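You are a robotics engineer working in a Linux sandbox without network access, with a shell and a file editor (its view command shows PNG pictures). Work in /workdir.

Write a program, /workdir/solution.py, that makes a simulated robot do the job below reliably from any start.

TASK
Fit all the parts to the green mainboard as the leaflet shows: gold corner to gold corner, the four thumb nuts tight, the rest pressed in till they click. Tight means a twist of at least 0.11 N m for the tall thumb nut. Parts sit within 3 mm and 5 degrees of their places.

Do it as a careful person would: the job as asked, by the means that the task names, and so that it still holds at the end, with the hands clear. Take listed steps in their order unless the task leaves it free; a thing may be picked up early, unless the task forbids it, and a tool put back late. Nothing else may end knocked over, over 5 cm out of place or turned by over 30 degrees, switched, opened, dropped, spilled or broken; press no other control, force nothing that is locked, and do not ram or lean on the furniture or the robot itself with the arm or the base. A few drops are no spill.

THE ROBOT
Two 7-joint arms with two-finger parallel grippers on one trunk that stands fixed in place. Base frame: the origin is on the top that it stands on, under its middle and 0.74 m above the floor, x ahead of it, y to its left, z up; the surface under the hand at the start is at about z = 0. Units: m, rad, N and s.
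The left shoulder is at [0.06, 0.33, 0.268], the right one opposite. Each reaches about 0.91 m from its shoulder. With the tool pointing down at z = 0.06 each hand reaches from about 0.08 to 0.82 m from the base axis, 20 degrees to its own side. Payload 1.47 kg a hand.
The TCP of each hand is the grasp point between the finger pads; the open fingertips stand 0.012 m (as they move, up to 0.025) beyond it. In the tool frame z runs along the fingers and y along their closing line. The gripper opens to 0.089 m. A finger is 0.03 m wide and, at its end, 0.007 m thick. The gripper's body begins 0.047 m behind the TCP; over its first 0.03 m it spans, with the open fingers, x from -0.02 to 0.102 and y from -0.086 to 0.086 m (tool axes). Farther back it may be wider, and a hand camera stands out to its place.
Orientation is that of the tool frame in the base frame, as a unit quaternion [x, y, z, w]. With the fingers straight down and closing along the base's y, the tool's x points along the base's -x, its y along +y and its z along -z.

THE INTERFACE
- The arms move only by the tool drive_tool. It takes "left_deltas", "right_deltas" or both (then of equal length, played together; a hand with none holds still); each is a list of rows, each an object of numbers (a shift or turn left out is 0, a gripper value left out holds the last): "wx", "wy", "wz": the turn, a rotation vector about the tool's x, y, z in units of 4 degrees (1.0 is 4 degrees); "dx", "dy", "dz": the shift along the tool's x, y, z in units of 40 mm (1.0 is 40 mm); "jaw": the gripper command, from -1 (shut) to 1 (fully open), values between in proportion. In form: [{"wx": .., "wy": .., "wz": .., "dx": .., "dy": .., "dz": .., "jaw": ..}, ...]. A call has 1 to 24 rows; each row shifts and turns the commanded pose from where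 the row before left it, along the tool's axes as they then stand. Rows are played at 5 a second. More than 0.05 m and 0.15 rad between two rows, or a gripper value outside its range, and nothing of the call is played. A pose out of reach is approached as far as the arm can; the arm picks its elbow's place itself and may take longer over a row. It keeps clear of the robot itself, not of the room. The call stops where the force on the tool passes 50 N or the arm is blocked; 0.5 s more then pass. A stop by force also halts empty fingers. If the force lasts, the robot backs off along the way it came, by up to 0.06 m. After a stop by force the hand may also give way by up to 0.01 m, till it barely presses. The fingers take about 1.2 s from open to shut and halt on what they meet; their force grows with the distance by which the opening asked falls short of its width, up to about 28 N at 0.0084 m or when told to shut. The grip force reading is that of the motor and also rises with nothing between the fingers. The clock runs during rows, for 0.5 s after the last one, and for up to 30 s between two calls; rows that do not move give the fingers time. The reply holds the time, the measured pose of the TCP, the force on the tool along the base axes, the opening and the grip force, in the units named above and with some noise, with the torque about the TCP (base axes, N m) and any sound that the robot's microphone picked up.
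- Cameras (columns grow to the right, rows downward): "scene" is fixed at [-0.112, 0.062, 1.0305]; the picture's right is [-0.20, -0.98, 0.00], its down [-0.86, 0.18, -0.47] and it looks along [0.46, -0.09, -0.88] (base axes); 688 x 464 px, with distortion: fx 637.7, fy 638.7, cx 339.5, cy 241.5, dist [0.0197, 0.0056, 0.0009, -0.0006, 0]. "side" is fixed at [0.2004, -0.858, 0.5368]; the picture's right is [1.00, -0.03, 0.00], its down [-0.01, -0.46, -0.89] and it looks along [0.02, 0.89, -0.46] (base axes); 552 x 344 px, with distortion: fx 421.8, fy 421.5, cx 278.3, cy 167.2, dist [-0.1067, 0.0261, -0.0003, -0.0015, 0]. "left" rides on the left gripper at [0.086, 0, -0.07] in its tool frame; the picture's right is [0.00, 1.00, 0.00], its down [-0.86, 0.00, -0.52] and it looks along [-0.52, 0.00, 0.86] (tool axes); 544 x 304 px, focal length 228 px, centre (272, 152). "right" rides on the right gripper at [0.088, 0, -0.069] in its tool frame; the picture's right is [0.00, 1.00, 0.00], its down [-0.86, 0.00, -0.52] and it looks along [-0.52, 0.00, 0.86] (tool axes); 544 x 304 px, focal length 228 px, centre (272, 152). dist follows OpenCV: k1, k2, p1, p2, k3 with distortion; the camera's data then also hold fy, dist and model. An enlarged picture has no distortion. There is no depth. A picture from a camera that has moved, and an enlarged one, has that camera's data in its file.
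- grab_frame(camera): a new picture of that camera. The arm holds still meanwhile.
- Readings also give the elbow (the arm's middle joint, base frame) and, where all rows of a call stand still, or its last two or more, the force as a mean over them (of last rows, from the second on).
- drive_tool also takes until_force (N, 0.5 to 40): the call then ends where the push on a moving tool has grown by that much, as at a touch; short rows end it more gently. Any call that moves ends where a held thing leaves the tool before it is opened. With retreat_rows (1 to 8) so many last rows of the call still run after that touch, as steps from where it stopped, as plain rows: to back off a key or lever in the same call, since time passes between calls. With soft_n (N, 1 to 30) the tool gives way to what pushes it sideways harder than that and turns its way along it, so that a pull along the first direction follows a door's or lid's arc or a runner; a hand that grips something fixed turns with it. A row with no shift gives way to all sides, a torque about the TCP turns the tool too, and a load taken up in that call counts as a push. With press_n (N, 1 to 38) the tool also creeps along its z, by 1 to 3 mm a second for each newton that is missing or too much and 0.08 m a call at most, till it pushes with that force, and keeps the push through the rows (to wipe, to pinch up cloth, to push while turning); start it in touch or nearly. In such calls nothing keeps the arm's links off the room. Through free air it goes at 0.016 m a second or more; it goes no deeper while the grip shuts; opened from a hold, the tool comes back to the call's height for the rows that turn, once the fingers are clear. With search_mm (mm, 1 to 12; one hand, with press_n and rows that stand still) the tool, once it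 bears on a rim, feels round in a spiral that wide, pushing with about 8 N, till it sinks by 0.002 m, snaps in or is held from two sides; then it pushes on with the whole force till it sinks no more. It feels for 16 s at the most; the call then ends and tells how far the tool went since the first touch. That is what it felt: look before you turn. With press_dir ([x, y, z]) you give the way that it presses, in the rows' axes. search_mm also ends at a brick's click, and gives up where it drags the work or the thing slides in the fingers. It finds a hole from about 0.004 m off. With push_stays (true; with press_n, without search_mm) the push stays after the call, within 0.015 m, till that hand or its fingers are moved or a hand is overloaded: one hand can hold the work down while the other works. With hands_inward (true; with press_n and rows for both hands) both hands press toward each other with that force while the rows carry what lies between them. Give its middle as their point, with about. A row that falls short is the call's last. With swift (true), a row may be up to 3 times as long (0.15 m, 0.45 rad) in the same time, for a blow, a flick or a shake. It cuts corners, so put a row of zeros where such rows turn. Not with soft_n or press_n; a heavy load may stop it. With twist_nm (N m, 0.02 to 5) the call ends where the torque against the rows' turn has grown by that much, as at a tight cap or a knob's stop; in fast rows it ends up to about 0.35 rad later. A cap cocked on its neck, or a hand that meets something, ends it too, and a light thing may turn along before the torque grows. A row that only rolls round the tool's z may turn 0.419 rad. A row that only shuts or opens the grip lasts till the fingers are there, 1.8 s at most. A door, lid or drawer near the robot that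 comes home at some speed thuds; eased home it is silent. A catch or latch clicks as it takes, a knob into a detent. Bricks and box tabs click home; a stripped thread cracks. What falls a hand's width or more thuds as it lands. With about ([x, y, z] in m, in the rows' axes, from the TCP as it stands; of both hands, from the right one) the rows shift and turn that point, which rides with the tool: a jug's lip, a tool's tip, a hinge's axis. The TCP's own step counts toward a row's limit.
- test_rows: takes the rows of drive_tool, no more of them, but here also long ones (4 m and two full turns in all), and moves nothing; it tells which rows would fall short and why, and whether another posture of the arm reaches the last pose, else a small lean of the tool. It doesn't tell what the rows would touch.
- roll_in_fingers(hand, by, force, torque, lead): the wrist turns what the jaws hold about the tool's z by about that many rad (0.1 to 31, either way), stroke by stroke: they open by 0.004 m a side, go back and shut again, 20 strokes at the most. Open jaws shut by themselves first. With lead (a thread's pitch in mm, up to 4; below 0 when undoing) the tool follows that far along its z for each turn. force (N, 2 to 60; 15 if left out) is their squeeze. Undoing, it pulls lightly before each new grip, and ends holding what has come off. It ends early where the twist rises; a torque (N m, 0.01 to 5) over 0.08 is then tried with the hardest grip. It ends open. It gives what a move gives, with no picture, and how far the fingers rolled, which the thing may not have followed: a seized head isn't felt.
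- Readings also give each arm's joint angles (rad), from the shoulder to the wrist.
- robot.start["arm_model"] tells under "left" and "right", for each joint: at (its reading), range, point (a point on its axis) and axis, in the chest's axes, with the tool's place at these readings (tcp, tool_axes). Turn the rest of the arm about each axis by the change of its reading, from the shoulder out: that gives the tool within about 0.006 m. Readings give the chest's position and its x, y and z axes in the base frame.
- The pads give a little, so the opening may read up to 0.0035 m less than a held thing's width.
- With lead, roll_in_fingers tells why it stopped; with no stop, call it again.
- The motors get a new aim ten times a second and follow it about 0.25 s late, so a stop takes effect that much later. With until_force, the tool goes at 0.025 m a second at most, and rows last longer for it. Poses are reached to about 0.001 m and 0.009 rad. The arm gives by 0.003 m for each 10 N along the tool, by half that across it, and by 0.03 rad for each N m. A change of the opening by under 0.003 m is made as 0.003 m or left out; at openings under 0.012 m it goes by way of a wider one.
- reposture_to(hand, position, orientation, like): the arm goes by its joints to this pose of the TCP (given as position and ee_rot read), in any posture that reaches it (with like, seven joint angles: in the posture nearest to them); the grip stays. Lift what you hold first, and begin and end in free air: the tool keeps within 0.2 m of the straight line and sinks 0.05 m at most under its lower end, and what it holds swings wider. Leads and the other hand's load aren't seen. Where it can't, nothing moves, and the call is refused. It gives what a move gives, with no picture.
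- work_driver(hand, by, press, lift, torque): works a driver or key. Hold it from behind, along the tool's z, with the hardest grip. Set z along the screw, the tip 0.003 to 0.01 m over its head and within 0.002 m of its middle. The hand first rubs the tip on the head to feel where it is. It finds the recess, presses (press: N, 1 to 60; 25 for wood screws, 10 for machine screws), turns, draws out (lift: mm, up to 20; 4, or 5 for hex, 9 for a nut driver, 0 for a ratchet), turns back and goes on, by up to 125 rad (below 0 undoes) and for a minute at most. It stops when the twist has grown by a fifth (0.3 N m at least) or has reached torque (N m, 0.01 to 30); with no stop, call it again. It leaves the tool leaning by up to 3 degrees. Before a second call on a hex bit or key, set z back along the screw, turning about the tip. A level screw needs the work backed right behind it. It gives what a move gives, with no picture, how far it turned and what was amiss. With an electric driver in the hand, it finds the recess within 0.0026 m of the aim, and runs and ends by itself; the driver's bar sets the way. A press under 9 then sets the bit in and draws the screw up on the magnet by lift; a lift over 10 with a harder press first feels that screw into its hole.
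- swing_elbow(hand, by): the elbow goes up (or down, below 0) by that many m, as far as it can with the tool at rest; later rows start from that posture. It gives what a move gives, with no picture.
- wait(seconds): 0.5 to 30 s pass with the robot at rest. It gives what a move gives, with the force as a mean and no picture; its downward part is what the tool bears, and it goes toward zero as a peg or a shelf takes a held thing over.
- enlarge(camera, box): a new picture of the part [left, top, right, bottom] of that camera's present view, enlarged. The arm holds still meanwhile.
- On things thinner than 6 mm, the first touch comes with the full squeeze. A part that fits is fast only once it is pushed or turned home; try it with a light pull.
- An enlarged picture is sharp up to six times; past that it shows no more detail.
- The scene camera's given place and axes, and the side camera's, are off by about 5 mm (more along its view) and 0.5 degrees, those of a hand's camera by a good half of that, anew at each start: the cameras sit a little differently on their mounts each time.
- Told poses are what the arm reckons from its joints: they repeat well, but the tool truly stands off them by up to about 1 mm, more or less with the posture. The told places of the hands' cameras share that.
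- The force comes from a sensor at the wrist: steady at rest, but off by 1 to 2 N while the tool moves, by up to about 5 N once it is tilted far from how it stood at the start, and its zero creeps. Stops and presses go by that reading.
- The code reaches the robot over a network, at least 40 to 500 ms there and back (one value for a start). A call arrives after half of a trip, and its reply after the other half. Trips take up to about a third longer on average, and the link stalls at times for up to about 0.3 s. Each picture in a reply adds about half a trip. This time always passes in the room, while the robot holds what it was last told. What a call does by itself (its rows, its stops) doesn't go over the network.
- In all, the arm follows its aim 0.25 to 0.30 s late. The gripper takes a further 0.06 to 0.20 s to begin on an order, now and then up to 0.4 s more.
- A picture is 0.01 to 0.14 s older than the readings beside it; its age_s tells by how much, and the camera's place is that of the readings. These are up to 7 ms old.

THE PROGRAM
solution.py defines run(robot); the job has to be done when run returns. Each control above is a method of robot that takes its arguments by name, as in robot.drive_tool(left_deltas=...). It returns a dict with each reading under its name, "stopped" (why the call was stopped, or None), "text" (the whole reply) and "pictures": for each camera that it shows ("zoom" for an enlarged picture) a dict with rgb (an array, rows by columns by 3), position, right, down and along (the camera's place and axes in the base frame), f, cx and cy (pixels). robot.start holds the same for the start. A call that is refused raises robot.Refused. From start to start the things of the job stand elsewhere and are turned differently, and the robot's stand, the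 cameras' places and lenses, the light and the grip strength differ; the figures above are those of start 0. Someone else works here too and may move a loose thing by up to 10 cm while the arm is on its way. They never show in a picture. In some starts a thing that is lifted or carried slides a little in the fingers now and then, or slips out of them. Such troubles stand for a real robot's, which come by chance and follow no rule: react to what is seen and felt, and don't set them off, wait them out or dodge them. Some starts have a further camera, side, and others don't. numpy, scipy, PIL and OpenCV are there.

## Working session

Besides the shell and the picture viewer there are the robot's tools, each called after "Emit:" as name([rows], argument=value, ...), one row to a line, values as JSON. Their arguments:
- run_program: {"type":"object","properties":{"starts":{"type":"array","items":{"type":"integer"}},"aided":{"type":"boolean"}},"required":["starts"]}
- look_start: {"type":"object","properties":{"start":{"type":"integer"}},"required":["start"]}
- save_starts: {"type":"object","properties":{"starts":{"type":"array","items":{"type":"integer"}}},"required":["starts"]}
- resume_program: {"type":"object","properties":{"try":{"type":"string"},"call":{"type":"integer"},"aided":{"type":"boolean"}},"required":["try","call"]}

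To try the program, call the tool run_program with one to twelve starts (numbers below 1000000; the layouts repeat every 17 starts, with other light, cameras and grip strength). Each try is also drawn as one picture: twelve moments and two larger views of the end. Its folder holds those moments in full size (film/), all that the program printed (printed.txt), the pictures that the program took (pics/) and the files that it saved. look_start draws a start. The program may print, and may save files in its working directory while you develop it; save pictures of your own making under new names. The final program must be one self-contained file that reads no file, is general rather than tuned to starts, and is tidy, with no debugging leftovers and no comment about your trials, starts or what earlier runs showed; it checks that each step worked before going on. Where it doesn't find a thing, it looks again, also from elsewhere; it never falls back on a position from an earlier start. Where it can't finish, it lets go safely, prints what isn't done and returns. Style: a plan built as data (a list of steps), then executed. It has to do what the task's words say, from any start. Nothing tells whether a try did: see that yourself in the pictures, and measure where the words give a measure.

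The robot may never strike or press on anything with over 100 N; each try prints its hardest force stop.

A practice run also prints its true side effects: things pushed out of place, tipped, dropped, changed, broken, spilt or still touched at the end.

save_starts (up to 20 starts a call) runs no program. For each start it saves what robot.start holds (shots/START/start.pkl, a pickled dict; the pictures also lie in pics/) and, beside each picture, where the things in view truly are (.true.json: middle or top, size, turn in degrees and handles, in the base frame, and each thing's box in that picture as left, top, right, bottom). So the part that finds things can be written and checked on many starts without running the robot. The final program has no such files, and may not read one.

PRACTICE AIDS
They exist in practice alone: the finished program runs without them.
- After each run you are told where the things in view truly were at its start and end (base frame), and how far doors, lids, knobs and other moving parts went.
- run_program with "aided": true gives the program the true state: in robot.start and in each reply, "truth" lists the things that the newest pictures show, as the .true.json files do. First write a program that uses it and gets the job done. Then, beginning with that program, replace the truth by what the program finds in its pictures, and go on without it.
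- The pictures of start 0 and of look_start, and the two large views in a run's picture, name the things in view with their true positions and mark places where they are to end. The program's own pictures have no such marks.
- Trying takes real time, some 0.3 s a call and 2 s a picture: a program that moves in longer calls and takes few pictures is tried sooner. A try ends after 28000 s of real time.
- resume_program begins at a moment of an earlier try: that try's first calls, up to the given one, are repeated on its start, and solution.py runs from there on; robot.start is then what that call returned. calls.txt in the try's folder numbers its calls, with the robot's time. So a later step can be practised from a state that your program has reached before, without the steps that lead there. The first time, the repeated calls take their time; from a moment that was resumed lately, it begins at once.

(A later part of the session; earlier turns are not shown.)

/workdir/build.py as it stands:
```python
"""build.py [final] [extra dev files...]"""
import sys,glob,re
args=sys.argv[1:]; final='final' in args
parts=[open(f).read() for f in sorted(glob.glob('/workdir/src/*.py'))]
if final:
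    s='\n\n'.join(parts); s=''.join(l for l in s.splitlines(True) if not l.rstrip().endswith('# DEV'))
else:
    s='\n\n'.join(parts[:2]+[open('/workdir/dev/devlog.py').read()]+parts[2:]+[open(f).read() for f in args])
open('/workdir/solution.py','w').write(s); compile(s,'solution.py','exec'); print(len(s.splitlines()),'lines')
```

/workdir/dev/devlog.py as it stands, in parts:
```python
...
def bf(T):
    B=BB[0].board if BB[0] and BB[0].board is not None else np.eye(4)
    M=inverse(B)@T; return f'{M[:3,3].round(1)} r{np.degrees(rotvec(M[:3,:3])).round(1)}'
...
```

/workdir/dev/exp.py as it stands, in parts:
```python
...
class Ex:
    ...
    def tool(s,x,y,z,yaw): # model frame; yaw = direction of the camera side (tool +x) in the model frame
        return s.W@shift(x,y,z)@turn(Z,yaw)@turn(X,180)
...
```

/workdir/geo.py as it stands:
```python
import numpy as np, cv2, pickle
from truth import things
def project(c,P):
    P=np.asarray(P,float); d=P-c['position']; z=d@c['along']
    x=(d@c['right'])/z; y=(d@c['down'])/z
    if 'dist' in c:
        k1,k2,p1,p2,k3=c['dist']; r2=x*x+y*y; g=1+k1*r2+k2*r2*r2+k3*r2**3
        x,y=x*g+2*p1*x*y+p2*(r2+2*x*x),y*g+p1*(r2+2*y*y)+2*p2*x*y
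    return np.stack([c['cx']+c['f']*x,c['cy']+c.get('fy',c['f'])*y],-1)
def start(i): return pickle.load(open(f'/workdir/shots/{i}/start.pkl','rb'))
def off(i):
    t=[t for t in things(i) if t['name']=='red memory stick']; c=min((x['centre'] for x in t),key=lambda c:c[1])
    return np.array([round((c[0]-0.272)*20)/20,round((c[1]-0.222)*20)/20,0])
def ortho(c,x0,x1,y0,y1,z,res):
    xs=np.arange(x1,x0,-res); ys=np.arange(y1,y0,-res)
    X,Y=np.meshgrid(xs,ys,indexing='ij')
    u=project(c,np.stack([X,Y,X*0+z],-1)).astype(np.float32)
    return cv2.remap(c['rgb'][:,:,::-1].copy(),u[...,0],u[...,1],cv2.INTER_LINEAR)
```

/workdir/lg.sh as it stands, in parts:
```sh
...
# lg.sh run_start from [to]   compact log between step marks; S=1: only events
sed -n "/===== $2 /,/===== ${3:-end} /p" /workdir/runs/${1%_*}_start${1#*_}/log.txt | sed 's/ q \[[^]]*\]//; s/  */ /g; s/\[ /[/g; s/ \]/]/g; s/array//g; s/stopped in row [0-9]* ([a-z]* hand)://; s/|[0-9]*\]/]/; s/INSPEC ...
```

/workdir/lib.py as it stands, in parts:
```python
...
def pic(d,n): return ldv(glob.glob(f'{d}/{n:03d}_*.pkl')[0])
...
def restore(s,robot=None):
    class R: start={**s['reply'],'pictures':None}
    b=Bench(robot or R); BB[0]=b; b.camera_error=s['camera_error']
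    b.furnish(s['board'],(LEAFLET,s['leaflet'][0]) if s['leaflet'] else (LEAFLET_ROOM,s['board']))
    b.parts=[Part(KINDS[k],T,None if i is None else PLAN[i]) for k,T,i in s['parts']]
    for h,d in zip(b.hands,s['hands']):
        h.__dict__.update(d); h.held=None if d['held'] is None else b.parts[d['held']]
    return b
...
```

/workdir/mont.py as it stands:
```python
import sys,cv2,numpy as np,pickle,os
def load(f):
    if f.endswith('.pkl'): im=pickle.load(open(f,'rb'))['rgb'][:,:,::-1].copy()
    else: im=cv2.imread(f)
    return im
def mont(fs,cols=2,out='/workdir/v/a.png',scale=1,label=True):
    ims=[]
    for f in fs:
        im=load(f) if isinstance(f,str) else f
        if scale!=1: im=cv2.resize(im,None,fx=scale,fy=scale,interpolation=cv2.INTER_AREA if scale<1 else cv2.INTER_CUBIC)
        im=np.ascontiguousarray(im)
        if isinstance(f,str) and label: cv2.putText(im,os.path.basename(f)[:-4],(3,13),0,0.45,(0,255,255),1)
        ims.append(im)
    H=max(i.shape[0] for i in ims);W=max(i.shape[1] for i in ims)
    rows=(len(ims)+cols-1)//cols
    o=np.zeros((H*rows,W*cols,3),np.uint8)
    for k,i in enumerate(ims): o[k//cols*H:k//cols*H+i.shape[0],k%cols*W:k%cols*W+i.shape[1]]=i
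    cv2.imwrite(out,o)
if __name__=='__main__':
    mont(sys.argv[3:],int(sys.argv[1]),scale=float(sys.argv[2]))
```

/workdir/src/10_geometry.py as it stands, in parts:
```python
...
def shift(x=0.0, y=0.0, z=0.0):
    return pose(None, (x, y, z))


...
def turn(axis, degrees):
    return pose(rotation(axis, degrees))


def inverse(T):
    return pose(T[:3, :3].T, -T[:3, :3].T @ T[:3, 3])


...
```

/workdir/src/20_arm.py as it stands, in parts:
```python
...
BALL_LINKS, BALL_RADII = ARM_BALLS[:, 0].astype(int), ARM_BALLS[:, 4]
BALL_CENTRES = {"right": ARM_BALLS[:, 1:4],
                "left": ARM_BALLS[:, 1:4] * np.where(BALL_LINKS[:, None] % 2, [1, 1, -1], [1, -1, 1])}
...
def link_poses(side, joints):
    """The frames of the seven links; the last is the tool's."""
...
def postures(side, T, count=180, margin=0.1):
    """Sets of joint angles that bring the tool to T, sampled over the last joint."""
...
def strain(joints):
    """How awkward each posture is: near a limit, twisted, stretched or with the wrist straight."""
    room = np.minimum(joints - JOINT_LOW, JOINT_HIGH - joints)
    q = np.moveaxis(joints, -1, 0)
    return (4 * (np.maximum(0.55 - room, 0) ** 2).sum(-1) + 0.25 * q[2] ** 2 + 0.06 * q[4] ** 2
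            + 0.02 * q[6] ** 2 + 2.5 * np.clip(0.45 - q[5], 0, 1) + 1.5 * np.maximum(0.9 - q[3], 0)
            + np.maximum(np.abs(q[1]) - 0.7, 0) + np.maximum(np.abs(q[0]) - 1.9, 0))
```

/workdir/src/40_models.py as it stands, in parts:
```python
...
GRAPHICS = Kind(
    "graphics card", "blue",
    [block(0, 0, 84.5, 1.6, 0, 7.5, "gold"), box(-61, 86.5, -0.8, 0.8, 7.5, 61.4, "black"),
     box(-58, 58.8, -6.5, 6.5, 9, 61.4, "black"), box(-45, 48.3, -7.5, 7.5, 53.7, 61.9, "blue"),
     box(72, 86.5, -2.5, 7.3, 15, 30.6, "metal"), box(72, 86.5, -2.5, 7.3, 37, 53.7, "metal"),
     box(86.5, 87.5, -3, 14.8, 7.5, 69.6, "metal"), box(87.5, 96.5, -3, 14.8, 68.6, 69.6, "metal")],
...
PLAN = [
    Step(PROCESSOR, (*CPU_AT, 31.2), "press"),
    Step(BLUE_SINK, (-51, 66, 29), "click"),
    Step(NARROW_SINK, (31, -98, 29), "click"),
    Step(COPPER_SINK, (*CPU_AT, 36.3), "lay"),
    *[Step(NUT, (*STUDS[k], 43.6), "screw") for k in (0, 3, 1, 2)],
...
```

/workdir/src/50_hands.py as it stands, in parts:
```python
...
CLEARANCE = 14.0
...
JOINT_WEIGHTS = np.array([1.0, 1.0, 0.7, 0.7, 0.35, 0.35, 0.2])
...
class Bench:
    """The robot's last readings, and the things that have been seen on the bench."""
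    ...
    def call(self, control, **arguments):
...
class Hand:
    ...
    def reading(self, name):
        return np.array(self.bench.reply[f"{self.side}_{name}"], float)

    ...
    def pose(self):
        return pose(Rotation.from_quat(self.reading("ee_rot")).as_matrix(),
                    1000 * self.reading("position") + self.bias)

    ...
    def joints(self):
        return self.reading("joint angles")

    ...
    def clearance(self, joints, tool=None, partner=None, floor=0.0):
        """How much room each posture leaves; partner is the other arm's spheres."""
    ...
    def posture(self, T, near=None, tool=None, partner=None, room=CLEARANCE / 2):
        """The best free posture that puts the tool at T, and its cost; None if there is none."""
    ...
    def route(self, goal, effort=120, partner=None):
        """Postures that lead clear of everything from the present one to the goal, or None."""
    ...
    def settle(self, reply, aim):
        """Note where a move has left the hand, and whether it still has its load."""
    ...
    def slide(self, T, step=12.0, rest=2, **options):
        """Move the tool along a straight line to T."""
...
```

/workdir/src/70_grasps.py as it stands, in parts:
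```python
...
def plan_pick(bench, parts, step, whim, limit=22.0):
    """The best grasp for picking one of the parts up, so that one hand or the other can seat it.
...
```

```bash
cd /workdir; for s in 11 12 13; do echo == $s; grep -B4 -A2 "refused" runs/019_start$s/log.txt | sed 's/  */ /g' | cut -c1-200 | head -14; done; echo; grep -h -e DOWN -e PUSHED -e "=====" runs/019_start*/log.txt | sed 's/  */ /g; s/^\[[0-9|]*\] //; s/ clock.*//; s/ r\[.*//' | tr '\n' ' ' | sed 's/===== /\n/g' | sort -n | cut -c1-330
```

```text
== 11
[651|79] . l [-322.4 115. 77. ] e [-0. 0. 0.4] 0.3 F [ 0.4 -0.9 -1. ] w62.1 q [-0.2 0. -0.1 2.5 0.3 0.7 -1.4] 
[651|79] TAKE c1.1 tilt 0 15.0 [ 1.5 0. 44.4]
[653|79] . r [ 708.9 -130.4 399.3] e [ 0.4 -0.1 -0.7] 0.3 F [-0.3 0.5 -0.4] w24.8 q [-0.6 -0.6 -0.3 2.1 -0.2 1.7 0.2] 
[653|80] MEET 2.8 [199.9 21.1 121.6] r[36.5 36.5 96.3]
[653|80] SETBACK the robot refused reposture_to: it found no way there; nothing moved 84
[653|80] TAKE c1.1 tilt 0 15.0 [ 1.5 0. 44.4]
[656|80] . r [ 708.8 -130.4 399.5] e [ 0.3 -0.1 -0.5] 0.3 F [-0.4 0.4 -0.4] w24.8 q [-0.6 -0.6 -0.3 2.1 -0.2 1.7 0.2] 
[656|81] MEET 2.9 [199.9 21.1 121.6] r[36.5 36.5 96.3]
[656|82] SETBACK the robot refused reposture_to: it found no way there; nothing moved 84
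[656|83] LAY 3.2 [ 224.7 -144.9 32.6] r[ 62. -157. -2.7]
[660|83] . l [-337.1 111.6 106.4] e [-0.3 0.3 0.3] 0.3 F [ 0.1 -0.7 -0.9] w62.1 q [-0.2 -0. -0.1 2.5 0.3 0.8 -1.4] 
== 12
[524|96] . l [254.2 30.3 88.4] e [-0.2 -0.4 0.2] 0.3 F [-0.9 0.3 -0.8] w52.0 q [ 1. 0.7 0.1 1.5 0.2 1.2 -1.4] 
[524|96] LAY 3.9 [ 394.6 -104.1 34. ] r[151.3 -61.2 5.1]
[529|99] . r [ 698.5 -229.9 400.3] e [-0.1 0.2 0.3] 0.2 F [0.4 0.1 0.2] w24.4 q [-0.2 -0.9 -0.7 2. -0.6 1.9 0.7] 
[532|100] . l [324.3 -85.5 584.1] e [-0.5 0. 0.1] 0.4 F [-0.2 0.2 -0.8] w52.0 q [ 0.7 0.5 1.2 0.7 -0.4 1.6 -1.2] 
[532|100] SETBACK the robot refused reposture_to: it found no way there; nothing moved 81
[534|100] . r [658.7 -81. 399.8] e [ 0.1 -0.9 -0.2] 0.3 F [0.5 0.3 0.1] w24.4 q [-0.8 -0.6 -0.2 2.1 -0.1 1.7 0.2] 
[534|101] LAY 5.1 [265.8 2.4 51.9] r[ 91.1 -141.1 53.5]
== 13
[216|58] . r [ 709.9 -132.2 399.9] e [ 0.2 -0.3 -0.1] 0.3 F [-0.1 0.2 -0.6] w28.9 q [-0.8 -0.6 -0.2 2.1 -0.1 1.7 0.2] 
[218|58] . l [51.1 97.5 98.6] e [ 0.4 0.5 -0.1] 0.2 F [ 0.1 -0.3 0. ] w10.0 q [ 0.8 0.1 -0.2 2.3 0. 0.7 -0.9] 
[218|60] VIEW right 3.9 2
[224|60] . r [416.9 -12. 526.5] e [-0.2 -0.4 -0.5] 0.2 F [-0.2 -0.1 0.1] w28.9 q [-0.5 -0.5 0.2 1.6 -2.8 -1.5 1.4] 
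[224|60] SETBACK the robot refused reposture_to: it found no way there; nothing moved 35
[225|60] . r [438.3 151.4 677.7] e [-0.2 -0.2 -0.8] 0.3 F [ 0. 0. -0.2] w28.9 q [-0.6 -0.5 0.1 1.7 -2.1 -0.7 1.1] 
[227|60] . r [673.6 116.8 791.1] e [-0.1 -0.6 -0.2] 0.4 F [-0.1 -0.2 0. ] w28.9 q [-0.7 -0.5 0. 1.8 -1.4 0.1 0.7] 


end 
end 
end 
end 
end 
end 
end 
end 
12 
12 
12 
12 DOWN [0.19 8.6 0.36] [51. 96.8 37.4] PUSHED True [0.43 0.61 0.43] 
12 DOWN [0.3 7.96 0.57] [50.7 96.9 36.8] PUSHED True [0.12 1.46 0.63] 
12 DOWN [0.33 7.22 0.36] [50.7 97.2 36. ] PUSHED True [0.47 0.66 0.64] 
12 DOWN [0.56 8.53 0.24] [51.2 96.5 37.3] PUSHED True [0.73 0.72 0.18] 
12 DOWN [0.63 7.47 0.37] [51.5 96.6 36.3] PUSHED True [0.53 0.67 0.57] 
14 
14 DOWN [0.34 7.36 0.13] [-99.9 93.7 36.2] PUSHED True [0.24 1.18 0.45] 
14 DOWN [0.35 8.36 0.22] [-100. 94.3 37.2] PUSHED False [0.44 8.26 0.42] DOWN [0.72 8.37 0.38] [-99.7 94.7 37.2] PUSHED False [0.71 8.37 0.43] DOWN [0.75 8.39 0.31] [-100.1 94.8 37.2] PUSHED False [ 1.78 -3.22 0.75] DOWN [0.28 7.95 0.26] [-100.2 93.8 36.8] PUSHED False [0.33 7.84 0.2 ] DOWN [0.34 8.49 0.26] [-100.3 93.9 37.3] PU
14 DOWN [0.76 6.62 0.25] [-100.2 94.7 35.4] PUSHED False [1.48 6.31 0.53] DOWN [2.04 7.82 0.69] [-98.9 92.3 36.6] PUSHED False [ 8.83 -0.67 1.89] DOWN [0.53 7.99 0.38] [-99.6 94.4 36.8] PUSHED True [0.45 0.24 0.62] 
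14 DOWN [1.01 6.77 0.08] [-100.9 94.4 35.6] PUSHED True [0.89 0.66 0.49] 
14 DOWN [1.2 7.09 0.27] [-99.3 95. 35.9] PUSHED False [1.92 7.09 0.43] DOWN [1.98 7.79 0.5 ] [-100.8 92.2 36.6] PUSHED False [3.33 4.55 0.76] DOWN [1.18 8.8 1.42] [-99.8 95.2 37.6] PUSHED False [3.29 5.75 0.71] DOWN [ 1.72 8.21 11.84] [-99.7 95.7 37. ] PUSHED False [ 3.09 6.27 23.47] DOWN [ 1.12 6.99 17.94] [-100.9 93.3 35.8] PU
14 DOWN [1.34 8.42 0.2 ] [-99.3 95.2 37.2] PUSHED False [4.49 3.29 1.59] DOWN [0.66 6.69 0.51] [-99.8 94.6 35.5] PUSHED False [0.83 5.48 0.36] DOWN [0.62 6.78 0.42] [-99.4 94.1 35.6] PUSHED True [0.52 0.4 0.28] 
14 DOWN [1.89 9.31 0.92] [-101.6 95.1 38.1] PUSHED True [1.91 2.51 0.67] 
15 DOWN [0.19 8.64 0.23] [-99.9 56.1 37.4] PUSHED True [0.88 1.34 0.11] 
15 DOWN [0.3 9.2 0.34] [-99.8 56.2 38. ] PUSHED True [1.3 1.73 0.91] 
15 DOWN [0.38 6.96 0.29] [-100.4 56. 35.8] PUSHED True [0.46 0.96 0.3 ] 
15 DOWN [0.44 7.34 0.17] [-100.1 55.6 36.1] PUSHED True [0.45 1.15 0.34] 
15 DOWN [0.49 9.92 0.19] [-99.5 55.9 38.7] PUSHED True [0.9 1.71 0.35] 
15 DOWN [0.55 7.13 0.22] [-100.2 56.5 35.9] PUSHED True [0.62 0.94 0.66] 
15 DOWN [0.72 7.78 0.3 ] [-99.6 56.6 36.6] PUSHED True [0.74 1.58 0.34] 
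15 DOWN [1.04 6.64 0.2 ] [-101. 56.1 35.4] PUSHED True [0.93 0.15 0.58] 
16 DOWN [0.21 6.81 0.32] [36.8 27.1 35.8] PUSHED True [0.2 1.61 0.5 ] 
16 DOWN [0.35 5.93 0.34] [36.8 26.7 34.9] PUSHED True [0.43 0.47 0.78] 
16 DOWN [0.54 5.27 0.23] [36.8 26.5 34.3] PUSHED True [ 0.78 -0.43 0.23] 
16 DOWN [0.57 5.95 0.46] [36.8 26.5 35. ] PUSHED True [0.68 0.94 0.1 ] 
16 DOWN [0.71 6.78 0.39] [37. 26.3 35.8] PUSHED True [0.17 0.59 0.25] 
16 DOWN [0.79 6.19 0.27] [36.4 26.4 35.2] PUSHED True [0.8 0.79 0.27] 
16 DOWN [0.82 6.21 0.22] [36.2 26.7 35.2] PUSHED True [0.95 0.51 0.18] 
16 DOWN [1.15 6.43 0.31] [35.9 26.7 35.4] PUSHED True [1.13 1.24 0.62] 
17 
17 
17 DOWN [0.33 2.15 0.06] [74.9 64.3 31.1] PUSHED True [0.45 1.05 0.21] 
17 DOWN [0.44 2.24 0.07] [74.8 64.4 31.2] PUSHED True [0.16 0.89 0.38] 
17 DOWN [0.54 2.33 0.14] [74.9 64.5 31.3] PUSHED True [0.36 1.1 0.27] 
17 DOWN [0.64 2.22 0.35] [75.2 64.6 31.2] PUSHED True [0.61 0.82 0.35] 
17 DOWN [0.72 2.39 0.18] [75.4 64.6 31.4] PUSHED True [0.61 1.09 0.2 ] 
17 DOWN [0.87 2.2 0.11] [75.6 64.7 31.2] PUSHED True [0.54 0.88 0.17] 
```

```bash
cd /workdir; grep -h "forearm leant" runs/019_start10/log.txt | sed 's/  */ /g' | cut -c1-600; grep -n -i -e "lean" -e "hardest" runs/019_start10/printed.txt runs/019_start10/calls.txt | head -5 | cut -c1-400; grep -l "hardest press" runs/*/log.txt; grep -n "^ *1[01][0-9] " runs/019_start10/calls.txt | sed -n 1,3p | cut -c1-300; head -c 600 runs/019_start10/calls.txt; ls runs/019_start10/film | head -20
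cat > /tmp/a.py <<'EOF'
exec(open('lib.py').read())
q=np.array([0.7,-1.,-0.1,2.6,-0.3,1.3,-1.4])
fr=link_poses('left',q); links=fr[BALL_LINKS,:3,:]
c=(links[...,:3]@BALL_CENTRES['left'][...,None])[...,0]+links[...,3]
print(np.c_[c,BALL_RADII].round())
EOF
python /tmp/a.py
```

```text
[213|57] . l [-290.2 -10.4 305.4] e [-105.1 75.7 59.3] 89.2 F [ 0.6 0.6 -0.1] w28.8 q [ 0.7 -1. -0.1 2.6 -0.3 1.3 -1.4] stopped (left hand): the arm was blocked (forearm on something outside) the left forearm leant on something, up to 146 N|hardest press of base, trunk or arm so far: 137 N|stops so far: 1
runs/019_start10/log.txt
100:100 201.4 s reposture_to
101:101 201.6 s enlarge
102:102 201.8 s enlarge
1 1.5 s drive_tool
2 2.7 s drive_tool
3 6.4 s reposture_to
4 10.2 s reposture_to
5 10.4 s enlarge
6 14.6 s reposture_to
7 14.7 s enlarge
8 18.0 s reposture_to
9 18.1 s enlarge
10 23.8 s reposture_to
11 23.9 s enlarge
12 26.2 s reposture_to
13 28.4 s reposture_to
14 28.6 s enlarge
15 30.3 s reposture_to
16 31.9 s reposture_to
17 32.0 s enlarge
18 35.1 s reposture_to
19 37.4 s reposture_to
20 37.5 s enlarge
21 40.9 s reposture_to
22 41.0 s enlarge
23 43.2 s reposture_to
24 43.3 s enlarge
25 46.1 s reposture_to
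26 46.2 s enlarge
27 48.5 s reposture_to
28 48.6 s enlarge
29 50.5 s reposture_to
30 500_0s.png
01_30s.png
02_49s.png
03_106s.png
04_132s.png
05_166s.png
06_200s.png
07_255s.png
08_320s.png
09_398s.png
10_467s.png
11_568s.png
[[  60.  330.  268.   68.]
 [  16.  278.  268.   60.]
 [ -30.  327.  311.   62.]
 [ -35.  410.  348.   60.]
 [ -80.  448.  392.   62.]
 [-119.  455.  472.   58.]
 [ -68.  522.  465.   58.]
 [ -15.  499.  498.   58.]
 [  10.  439.  534.   58.]
 [  38.  376.  542.   52.]
 [ 106.  375.  549.   50.]
 [ 175.  353.  552.   52.]
 [ 152.  242.  529.   50.]
 [ 198.  301.  545.   50.]
 [ 233.  224.  550.   54.]
 [ 250.  225.  497.   46.]]
```

View /workdir/runs/019_start10/film.png

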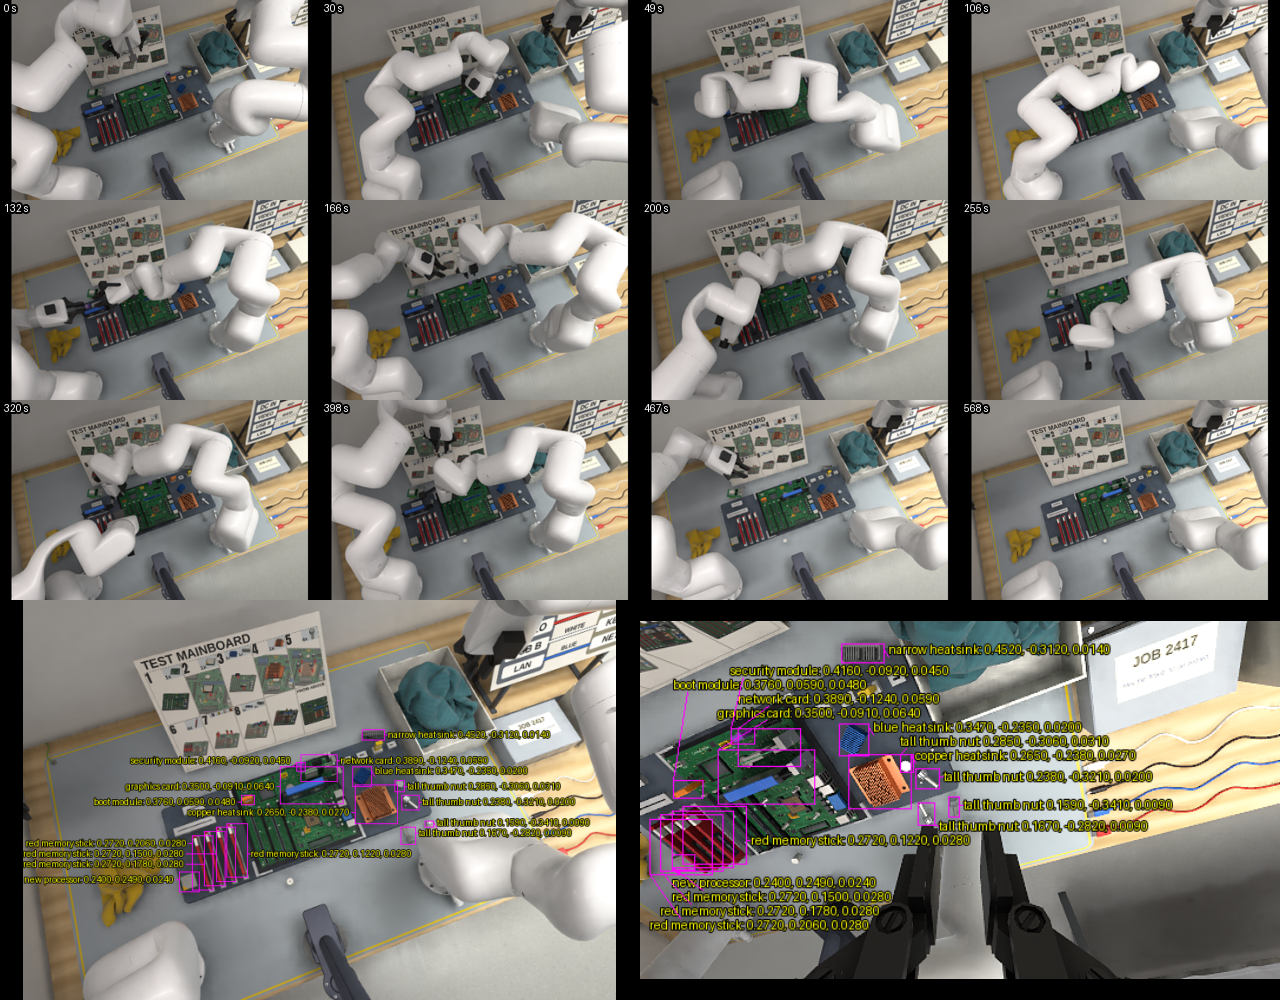

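```bash
cd /workdir; ls shots | head -30; ls shots/10/pics; cat mont.py; python mont.py 2 1.15 start0/pics/000_side.png $(ls shots/{10,3,6,12,13}/pics/*side.png 2>/dev/null | head -3)
```

```text
0
1
10
11
12
13
14
15
16
2
3
4
5
6
7
8
9
000_left.json
000_left.png
000_left.true.json
000_right.json
000_right.png
000_right.true.json
000_scene.json
000_scene.png
000_scene.true.json
000_side.json
000_side.png
000_side.true.json
import sys,cv2,numpy as np,pickle,os
def load(f):
    if f.endswith('.pkl'): im=pickle.load(open(f,'rb'))['rgb'][:,:,::-1].copy()
    else: im=cv2.imread(f)
    return im
def mont(fs,cols=2,out='/workdir/v/a.png',scale=1,label=True):
    ims=[]
    for f in fs:
        im=load(f) if isinstance(f,str) else f
        if scale!=1: im=cv2.resize(im,None,fx=scale,fy=scale,interpolation=cv2.INTER_AREA if scale<1 else cv2.INTER_CUBIC)
        im=np.ascontiguousarray(im)
        if isinstance(f,str) and label: cv2.putText(im,os.path.basename(f)[:-4],(3,13),0,0.45,(0,255,255),1)
        ims.append(im)
    H=max(i.shape[0] for i in ims);W=max(i.shape[1] for i in ims)
    rows=(len(ims)+cols-1)//cols
    o=np.zeros((H*rows,W*cols,3),np.uint8)
    for k,i in enumerate(ims): o[k//cols*H:k//cols*H+i.shape[0],k%cols*W:k%cols*W+i.shape[1]]=i
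    cv2.imwrite(out,o)
if __name__=='__main__':
    mont(sys.argv[3:],int(sys.argv[1]),scale=float(sys.argv[2]))
```

View /workdir/v/a.png

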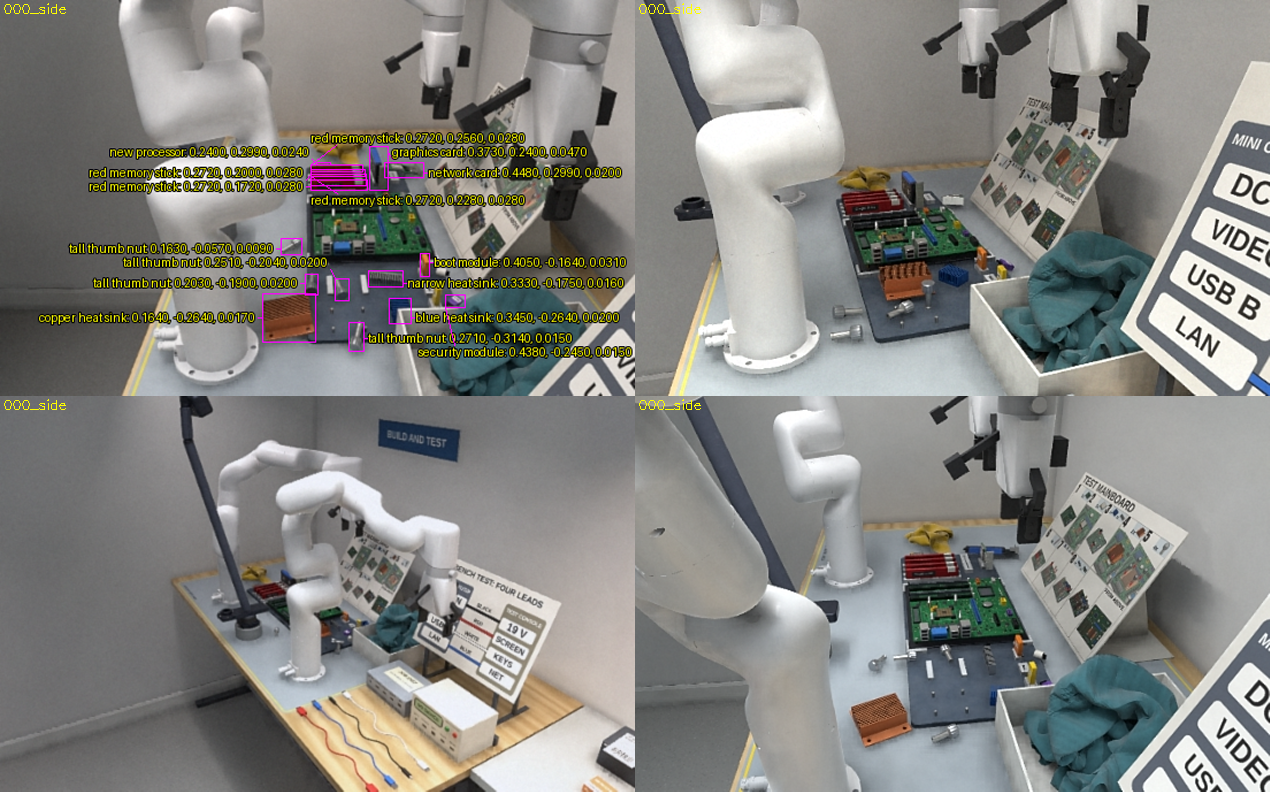

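```bash
cd /workdir; cat > /tmp/a.py <<'EOF'
import json,numpy as np,cv2,geo
for st in range(17):
    try: c=json.load(open(f'shots/{st}/pics/000_side.json'))
    except: continue
    print(st,geo.off(st),np.round(c['position'],2),np.round(c['along'],2),round(c['f']))
c=json.load(open('shots/12/pics/000_side.json')); print(c.keys())
def cast(u,v,z):
    K=np.array([[c['f'],0,c['cx']],[0,c.get('fy',c['f']),c['cy']],[0,0,1]]); p=cv2.undistortPoints(np.array([[[u,v]]],float),K,np.array(c['dist']))[0,0]
    d=p[0]*np.array(c['right'])+p[1]*np.array(c['down'])+np.array(c['along']); o=np.array(c['position']); return (o+d*(z-o[2])/d[2]).round(2)
for u,v in ((0,778),(200,690)): print(cast(u/1.15,(v-396)/1.15,-.74))
for u,v in ((172,580),(250,560)): print(cast(u/1.15,(v-396)/1.15,0))
EOF
python /tmp/a.py; python mont.py 1 2.3 shots/12/pics/000_side.png
```

```text
0 [ 0.   -0.05  0.  ] [ 0.2  -0.86  0.54] [ 0.02  0.89 -0.46] 422
1 [0.   0.05 0.  ] [ 0.04 -0.72  0.54] [ 0.35  0.81 -0.47] 404
2 [-0.05  0.    0.  ] [ 0.18 -0.77  0.39] [ 0.08  0.95 -0.31] 412
3 [-0.05  0.    0.  ] [ 0.39 -0.81  0.42] [-0.2   0.92 -0.34] 417
4 [0.   0.05 0.  ] [ 0.07 -0.72  0.44] [ 0.34  0.86 -0.38] 383
5 [-0.05  0.    0.  ] [ 0.22 -0.74  0.51] [ 0.03  0.89 -0.46] 398
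6 [-0.05  0.    0.  ] [ 0.21 -0.88  0.43] [ 0.1   0.94 -0.34] 431
7 [0.   0.05 0.  ] [ 0.27 -0.75  0.46] [-0.03  0.92 -0.4 ] 402
8 [ 0.   -0.05  0.  ] [ 0.15 -0.84  0.34] [ 0.2   0.94 -0.26] 411
9 [-0.05  0.    0.  ] [ 0.33 -0.9   0.51] [-0.19  0.91 -0.37] 431
10 [ 0.  -0.1  0. ] [ 0.12 -0.94  0.39] [ 0.29  0.91 -0.3 ] 431
11 [0.   0.05 0.  ] [ 0.07 -0.72  0.48] [ 0.3   0.86 -0.42] 400
12 [-0.05  0.    0.  ] [-0.6  -1.53  0.9 ] [ 0.47  0.79 -0.4 ] 431
13 [0.   0.05 0.  ] [ 0.19 -0.72  0.52] [ 0.12  0.87 -0.48] 386
14 [0. 0. 0.] [ 0.06 -0.77  0.38] [ 0.38  0.87 -0.31] 389
15 [0.   0.05 0.  ] [ 0.06 -0.74  0.48] [ 0.34  0.82 -0.47] 431
16 [ 0.   -0.05  0.  ] [ 0.35 -0.86  0.41] [-0.06  0.94 -0.35] 431
dict_keys(['position', 'right', 'down', 'along', 'f', 'cx', 'cy', 'fy', 'dist', 'model', 'age_s'])
[-1.02  0.58 -0.74]
[ 0.    0.79 -0.74]
[-0.1   0.67 -0.  ]
[0.33 0.73 0.  ]
```

View /workdir/v/a.png

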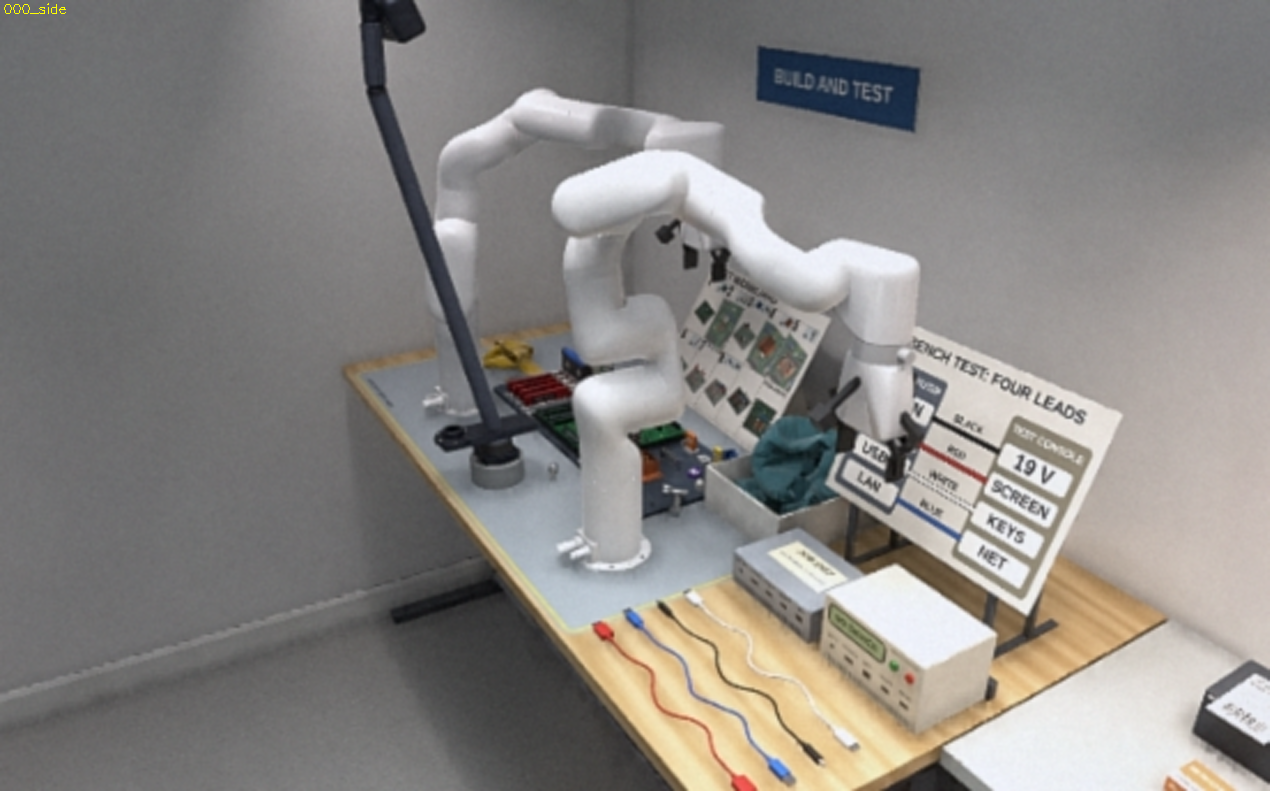

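```bash
cd /workdir; cat > /tmp/a.py <<'EOF'
import json,numpy as np,cv2,geo
c=json.load(open('shots/12/pics/000_side.json'))
def ray(u,v):
    K=np.array([[c['f'],0,c['cx']],[0,c.get('fy',c['f']),c['cy']],[0,0,1]]); p=cv2.undistortPoints(np.array([[[u/2.3,v/2.3]]],float),K,np.array(c['dist']))[0,0]
    return np.array(c['position']),p[0]*np.array(c['right'])+p[1]*np.array(c['down'])+np.array(c['along'])
def cast(u,v,z,ax=2):
    o,d=ray(u,v); return (o+d*(z-o[ax])/d[ax]).round(3)
for u,v in ((0,730),(200,668),(385,612)): print('base bottom',cast(u,v,-.74))
for u,v in ((0,697),(200,640),(470,565)): print('base top',cast(u,v,-.66))
for u,v in ((343,371),(570,323),(1167,622),(945,756)): print('table',cast(u,v,0))
for y in (.68,.7,.72): print('corner',cast(630,40,y,1))
im=cv2.imread('shots/12/pics/000_side.png'); cv2.imwrite('v/a.png',cv2.resize(im[120:344,0:300],None,fx=4,fy=4,interpolation=cv2.INTER_CUBIC))
EOF
python /tmp/a.py; grep -h "^\[.*\]    \. l" runs/01[6789]_start*/log.txt | awk '{gsub(/[\[\]]/," "); print $4}' | sort -n | head -3
```

```text
base bottom [-1.022  0.703 -0.74 ]
base bottom [-0.557  0.709 -0.74 ]
base bottom [-0.07   0.706 -0.74 ]
base top [-1.001  0.718 -0.66 ]
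base top [-0.541  0.713 -0.66 ]
base top [ 0.177  0.688 -0.66 ]
table [-0.107  0.652 -0.   ]
table [0.5   0.667 0.   ]
table [ 0.675 -0.938  0.   ]
table [ 0.19  -0.947  0.   ]
corner [0.694 0.68  0.706]
corner [0.706 0.7   0.705]
corner [0.717 0.72  0.703]
-539.7
-539.6
-537.6
```

```bash
cd /workdir; cat > dev/e5.py <<'EOF'
def run(robot):
    b=Bench(robot); BB[0]=b; L,R=b.hands
    def rp(h,x,y,z,yaw=0,R_=None):
        T=shift(x,y,z)@turn(Z,yaw)@turn(X,180) if R_ is None else pose(R_,(x,y,z))
        q=postures(h.side,T,90,.15); q=q[(strain(q)+.04*(((q-h.joints)*JOINT_WEIGHTS)**2).sum(1)).argmin()]
        try:
            t=b.reply['clock']
            r=b.call("reposture_to",hand=h.side,position=(T[:3,3]/1000).tolist(),orientation=Rotation.from_matrix(T[:3,:3]).as_quat().tolist(),like=q.tolist()); h.settle(r,T)
            print(h.side,x,y,z,'ok',round(b.reply['clock']-t,1),h.pose[:3,3].round(),(h.joints-q).round(2),r['stopped'])
        except Setback as e: print(h.side,x,y,z,e)
    for h in b.hands: h.slide(shift(z=400-h.pose[2,3])@h.aim,step=30,rest=0)
    rp(L,400,420,380); rp(R,340,-420,380)
    L.slide(shift(y=150)@L.aim,step=4,until_force=5); print('wall',L.pose[:3,3].round(1),L.reading('wrist_force'),L.joints.round(2),b.reply['stopped'])
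    L.slide(shift(y=-100)@L.aim,step=20)
    rp(L,400,560,380); rp(L,400,420,380)
    rp(R,450,-480,250); rp(R,450,-480,90); rp(R,450,-480,250)
    rp(R,260,-480,150); rp(R,260,-480,60); rp(R,400,-290,75); rp(R,340,-420,380)
    rp(L,400,100,300); rp(L,640,40,200); rp(L,400,100,300)
EOF
python build.py dev/e5.py
```

```text
2535 lines
```

Emit:
run_program(starts=[10], aided=true)

```text
start 10: the program ran to its end; ended at 38 s after 18 calls; force stops 1, the hardest at 50 N; side effects: wash basket was pushed out of place; staff tee was pushed out of place; picture: runs/020_start10/film.png
truly, at the start (base frame, m): copper heat sink middle [0.265, -0.238, 0.027], turned -90.0 degrees; new processor middle [0.24, 0.249, 0.024], turned -90.0 degrees; tall thumb nut middle [0.167, -0.282, 0.009], turned 4.0 degrees; tall thumb nut middle [0.238, -0.321, 0.02], turned 117.0 degrees; tall thumb nut middle [0.285, -0.306, 0.031], turned -90.0 degrees; tall thumb nut middle [0.159, -0.341, 0.009], turned 168.0 degrees; red memory stick middle [0.272, 0.122, 0.028], turned -90.0 degrees; red memory stick middle [0.272, 0.15, 0.028], turned -90.0 degrees; red memory stick middle [0.272, 0.178, 0.028], turned -90.0 degrees; red memory stick middle [0.272, 0.206, 0.028], turned -90.0 degrees; graphics card middle [0.373, 0.19, 0.047], turned -90.0 degrees; network card middle [0.48, 0.187, 0.01], turned -114.0 degrees; narrow heat sink middle [0.451, -0.312, 0.014], turned -110.0 degrees; blue heat sink middle [0.347, -0.235, 0.02], turned -55.0 degrees; boot module middle [0.405, -0.214, 0.031], turned -90.0 degrees; security module middle [0.452, -0.205, 0.012], turned 91.0 degrees
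truly, at the end (base frame, m): copper heat sink middle [0.265, -0.238, 0.027], turned -90.0 degrees; new processor middle [0.24, 0.249, 0.024], turned -90.0 degrees; tall thumb nut middle [0.167, -0.282, 0.009], turned 4.0 degrees; tall thumb nut middle [0.238, -0.321, 0.02], turned 117.0 degrees; tall thumb nut middle [0.285, -0.306, 0.031], turned -90.0 degrees; tall thumb nut middle [0.159, -0.341, 0.009], turned 168.0 degrees; red memory stick middle [0.272, 0.122, 0.028], turned -90.0 degrees; red memory stick middle [0.272, 0.15, 0.028], turned -90.0 degrees; red memory stick middle [0.272, 0.178, 0.028], turned -90.0 degrees; red memory stick middle [0.272, 0.206, 0.028], turned -90.0 degrees; graphics card middle [0.373, 0.19, 0.047], turned -90.0 degrees; network card middle [0.48, 0.187, 0.01], turned -114.0 degrees; narrow heat sink middle [0.452, -0.312, 0.014], turned -110.0 degrees; blue heat sink middle [0.347, -0.235, 0.02], turned -55.0 degrees; boot module middle [0.405, -0.214, 0.031], turned -90.0 degrees; security module middle [0.452, -0.205, 0.012], turned 90.0 degrees
left 400 420 380 ok 3.2 [400. 420. 380.] [-0.02 -0.    0.02  0.    0.01 -0.   -0.01] None
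right 340 -420 380 ok 4.2 [ 340. -420.  380.] [-0.02 -0.    0.01 -0.    0.01  0.   -0.  ] None
wall [400.2 513.8 380.3] [-0.2 -0.5 -0.3] [-0.24 -0.3  -0.2   1.91 -0.06  1.53 -0.44] stopped in row 15 (left hand): the force on the tool changed by as much as was asked; the commanded pose now lies on the row's line, as far along as the tool got
left 400 560 380 ok 1.3 [406. 514. 380.] [ 0.06 -0.06  0.05  0.06 -0.    0.01  0.11] stopped (left hand): the force on the tool passed its limit at 50 N (the readings are from after the stop); the commanded pose is now the measured one
left 400 420 380 ok 1.1 [400. 420. 380.] [-0.01 -0.    0.01  0.   -0.   -0.   -0.  ] None
right 450 -480 250 ok 1.4 [ 450. -480.  250.] [ 0.01  0.01 -0.01 -0.01 -0.    0.01 -0.  ] None
right 450 -480 90 ok 1.4 [ 450. -480.   90.] [ 0.19  0.   -0.19 -0.01  0.02  0.01 -0.02] None
right 450 -480 250 ok 1.4 [ 450. -480.  250.] [ 0.02 -0.   -0.02  0.   -0.   -0.   -0.  ] None
right 260 -480 150 ok 1.7 [ 260. -480.  149.] [ 0.02  0.   -0.02 -0.   -0.01 -0.    0.01] None
right 260 -480 60 ok 1.3 [ 260. -479.   60.] [-0.  0.  0. -0.  0.  0.  0.] None
right 400 -290 75 ok 1.6 [ 400. -289.   75.] [-0.01  0.    0.02 -0.   -0.01  0.    0.01] None
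right 340 -420 380 ok 2.0 [ 340. -420.  380.] [ 0.01 -0.   -0.01  0.   -0.01 -0.    0.01] None
left 400 100 300 ok 2.0 [400.  99. 299.] [-0.02 -0.    0.02  0.    0.   -0.    0.  ] None
left 640 40 200 ok 2.6 [640.  40. 201.] [-0.01  0.    0.02 -0.01 -0.01  0.01  0.  ] None
left 400 100 300 ok 2.7 [401. 100. 301.] [ 0.03  0.01 -0.03 -0.01 -0.    0.    0.  ] None
```

```bash
cd /workdir; cat lib.py | head -40; ls runs/019_start11 | sed -n '80,90p'; grep -n "" runs/019_start11/calls.txt | awk '$2>645 && $2<660' | cut -c1-200; sed -n '/^\[6[34][0-9]|/p' runs/019_start11/log.txt | sed 's/  */ /g' | cut -c1-200 | tail
```

```text
import glob,pickle,os,sys,time
os.environ.setdefault('OMP_NUM_THREADS','1'); os.environ.setdefault('OPENBLAS_NUM_THREADS','1')
os.environ.setdefault('LOGF','/workdir/v/log.txt')
_fs=sorted(glob.glob('/workdir/src/*.py'))
for _f in _fs[:2]+['/workdir/dev/devlog.py']+_fs[2:]: exec(compile(open(_f).read(),_f,'exec'))
cv2.setNumThreads(1)
from mont import mont
import geo,truth
DUMP[0]=False
WB=np.array([[0,1,0],[-1,0,0],[0,0,1.]])
def boardof(st): return pose(WB,geo.off(st%17)*1000+[320,60,0])
def overlay(v,items,gamma=0.75,r=10):
    im=np.ascontiguousarray((255*(v.rgb[:,:,::-1]/255)**gamma).astype(np.uint8))
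    for it in items:
        sh,T=it[:2]; col=it[2] if len(it)>2 else (0,0,255)
        pp,t,w=sh.outline(apply(inverse(T),v.eye),it[3] if len(it)>3 else 500)
        for p in v.project(apply(T,pp)):
            if np.abs(p).max()<2000: cv2.circle(im,(int(p[0]*16),int(p[1]*16)),r,col,-1,cv2.LINE_AA,4)
    return im
def crop(v,P,size,out=150):
    s=v.scale(P); k=out/(size*s); c=v.project(P)
    M=np.array([[k,0,out/2-k*c[0]],[0,k,out/2-k*c[1]]]); rgb=cv2.warpAffine(cv2.GaussianBlur(v.rgb,(0,0),max(.3/k,.1)),M,(out,out),flags=cv2.INTER_CUBIC)
    cc=M@np.r_[v.c,1]; return View(rgb,v.T,v.f*k,*cc)
def label(im,t,y=11): cv2.putText(im,t,(1,y),0,.4,(0,255,255)); return im
def ldv(f):
    d=pickle.load(open(f,'rb')); v=View(d['rgb'] if 'rgb' in d else cv2.imdecode(d['jpg'],1),d['T'],d['f'],*d['c']); v.d=d; v.name=os.path.basename(f)[:-4]
    if 'screens' in d: v.screens=[(Shape(s),T) for s,T in d['screens']]
    else: v.screens=[(fingers(w) if d['tool'] is not None and distance(P,d['tool'])<1 else gripper(w),P) for w,P in d['hands']]
    return v
def data(st,pat,run='01[12]'): return [ldv(f) for f in sorted(glob.glob(f'/workdir/runs/{run}_start{st}/*_{pat}.pkl'))]
def pic(d,n): return ldv(glob.glob(f'{d}/{n:03d}_*.pkl')[0])
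def tiles_of(st):
    hs,B,C=pickle.load(open('/workdir/cal.pkl','rb'))[st]; vs=data(st,'whole')+data(st,'tile')
    for v in vs: v.T=C@v.T
    return B,vs
def restore(s,robot=None):
    class R: start={**s['reply'],'pictures':None}
    b=Bench(robot or R); BB[0]=b; b.camera_error=s['camera_error']
    b.furnish(s['board'],(LEAFLET,s['leaflet'][0]) if s['leaflet'] else (LEAFLET_ROOM,s['board']))
    b.parts=[Part(KINDS[k],T,None if i is None else PLAN[i]) for k,T,i in s['parts']]
080_left.pkl
081_right.pkl
082_left.pkl
083_left.pkl
084_left.pkl
085_right.pkl
086_right.pkl
087_left.pkl
088_left.pkl
089_right.pkl
090_left.pkl
321:321 645.9 s drive_tool
322:322 648.0 s drive_tool
323:323 649.7 s drive_tool
324:324 651.2 s drive_tool
325:325 653.2 s drive_tool
326:326 655.7 s drive_tool
327:327 659.8 s reposture_to
[631|75] . l [-431.8 198.1 278.4] e [ 0.1 0.1 -0.1] 0.2 F [ 0. -1.2 0.7] w0.0 q [-0.5 0.4 -0.1 1.3 0.2 1.8 0.5] 
[631|77] PIN graphics card [0.67 0.64 0.33 0.3 0.29 0.24] -> 0.67 [-271.1 117.8 19. ] r[ 36.4 -107.8 -95.3]
[631|78] PIN network card [0.52 0.44 0.26 0.22 0.18 0.13] -> 0.60 [-185.3 100.6 23.9] r[ 10.1 133.2 100.8]
[631|79] PICK left c5.2 ['Site', 'Sharing'] tilt 11/90 62.0 [74.0, 72.0] [36. -7. 31.]
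[636|79] . l [-431.8 198.1 278.2] e [ 0.1 0.1 -0.3] 0.2 F [-0.1 -1.1 0.6] w73.6 q [-0.5 0.4 -0.1 1.3 0.2 1.8 0.5] 
[640|79] . l [-336. 111.7 106.6] e [0.8 0.4 0.5] 0.4 F [ 0.3 -0.9 0.8] w73.6 q [-0.2 -0.1 -0.1 2.5 0.3 0.8 -1.4] 
[642|79] . l [-332.6 112. 86.9] e [ 0.4 -0.2 0.4] 0.3 F [-0.1 -0.7 0.8] w73.6 q [-0.2 -0. -0.1 2.5 0.3 0.7 -1.4] 
[642|79] CONFIRM 0.64 [0.65 0.97 0.85] [ 0.22 -0.08 -0.22]
[646|79] . l [-322.3 115.3 33. ] e [0.1 0.3 0.4] 0.3 F [ 0. -0.7 0.6] w73.6 q [-0.2 0.1 -0.1 2.5 0.4 0.5 -1.5] 
[648|79] . l [-322.4 115.3 33.1] e [-0. 0.3 0.5] 0.4 F [-0.1 -0.8 0.9] w62.1 q [-0.2 0.1 -0.1 2.5 0.4 0.5 -1.5] 
```

```bash
cd /workdir; cat > /tmp/a.py <<'EOF'
exec(open('lib.py').read())
v=pic('runs/019_start11',84); b=restore(v.d['state']); L,R=b.hands
part=[p for p in b.parts if p.kind is GRAPHICS][0]
T=L.pose; print(bf(T))
# grasp
g=plan_pick(b,[part],PLAN[16],0); print(g.cost,g.G.round(1))
P=shift(z=44)@part.pose@g.G
q0=L.posture(P,np.array([-0.2,0.,-0.1,2.5,0.3,0.7,-1.4]))[0]
M=b.board@pose(Rotation.from_rotvec(np.radians([36.5,36.5,96.3])).as_matrix(),(199.9,21.1,121.6))
L.held,L.hold=part,inverse(g.G)
b.reply['left_joint angles']=q0; b.reply['right_joint angles']=np.array([-0.6,-0.6,-0.3,2.1,-0.2,1.7,0.2]); b.reply['left_grip_width']=.062
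q1=L.posture(M@g.G,partner=R.shoulder,room=CLEARANCE)[0]
print(q0,q1); r=L.route(q1); print(r)
way=np.linspace(q0,r[0],15); tool=link_poses('left',way)[:,6]; p=tool[:,:3,3]
print(np.c_[p,np.linalg.norm(p-np.linspace(p[0],p[-1],15),axis=1),L.clearance(way)].round())
EOF
python /tmp/a.py
```

```text
[-332.6  112.    86.9] r[165.3  65.1  17. ]
5.222925846584352 [[-1.  -0.  -0.3 41.3]
 [ 0.3  0.  -1.  12.7]
 [ 0.  -1.   0.  31. ]
 [ 0.   0.   0.   1. ]]
[-1.09  0.02  0.75  2.52  0.3   0.65 -1.4 ] [-0.67  1.21  1.46  2.29 -1.17  0.47 -1.66]
[array([-1.34,  0.08,  0.92,  2.36,  0.47,  1.12, -1.8 ]), array([-0.74,  1.08,  1.92,  2.09, -0.75,  0.83, -1.73]), array([-0.67,  1.21,  1.46,  2.29, -1.17,  0.47, -1.66])]
[[433. 431.  76.   0.   9.]
 [431. 428.  77.   2.   9.]
 [429. 425.  79.   4.  10.]
 [428. 422.  80.   5.  11.]
 [426. 419.  82.   6.  13.]
 [424. 415.  84.   7.  15.]
 [423. 412.  87.   8.  18.]
 [421. 408.  89.   8.  21.]
 [420. 405.  92.   8.  23.]
 [419. 401.  96.   7.  25.]
 [417. 397.  99.   6.  28.]
 [416. 393. 103.   5.  28.]
 [415. 390. 108.   4.  28.]
 [415. 386. 112.   2.  28.]
 [414. 382. 117.   0.  28.]]
```

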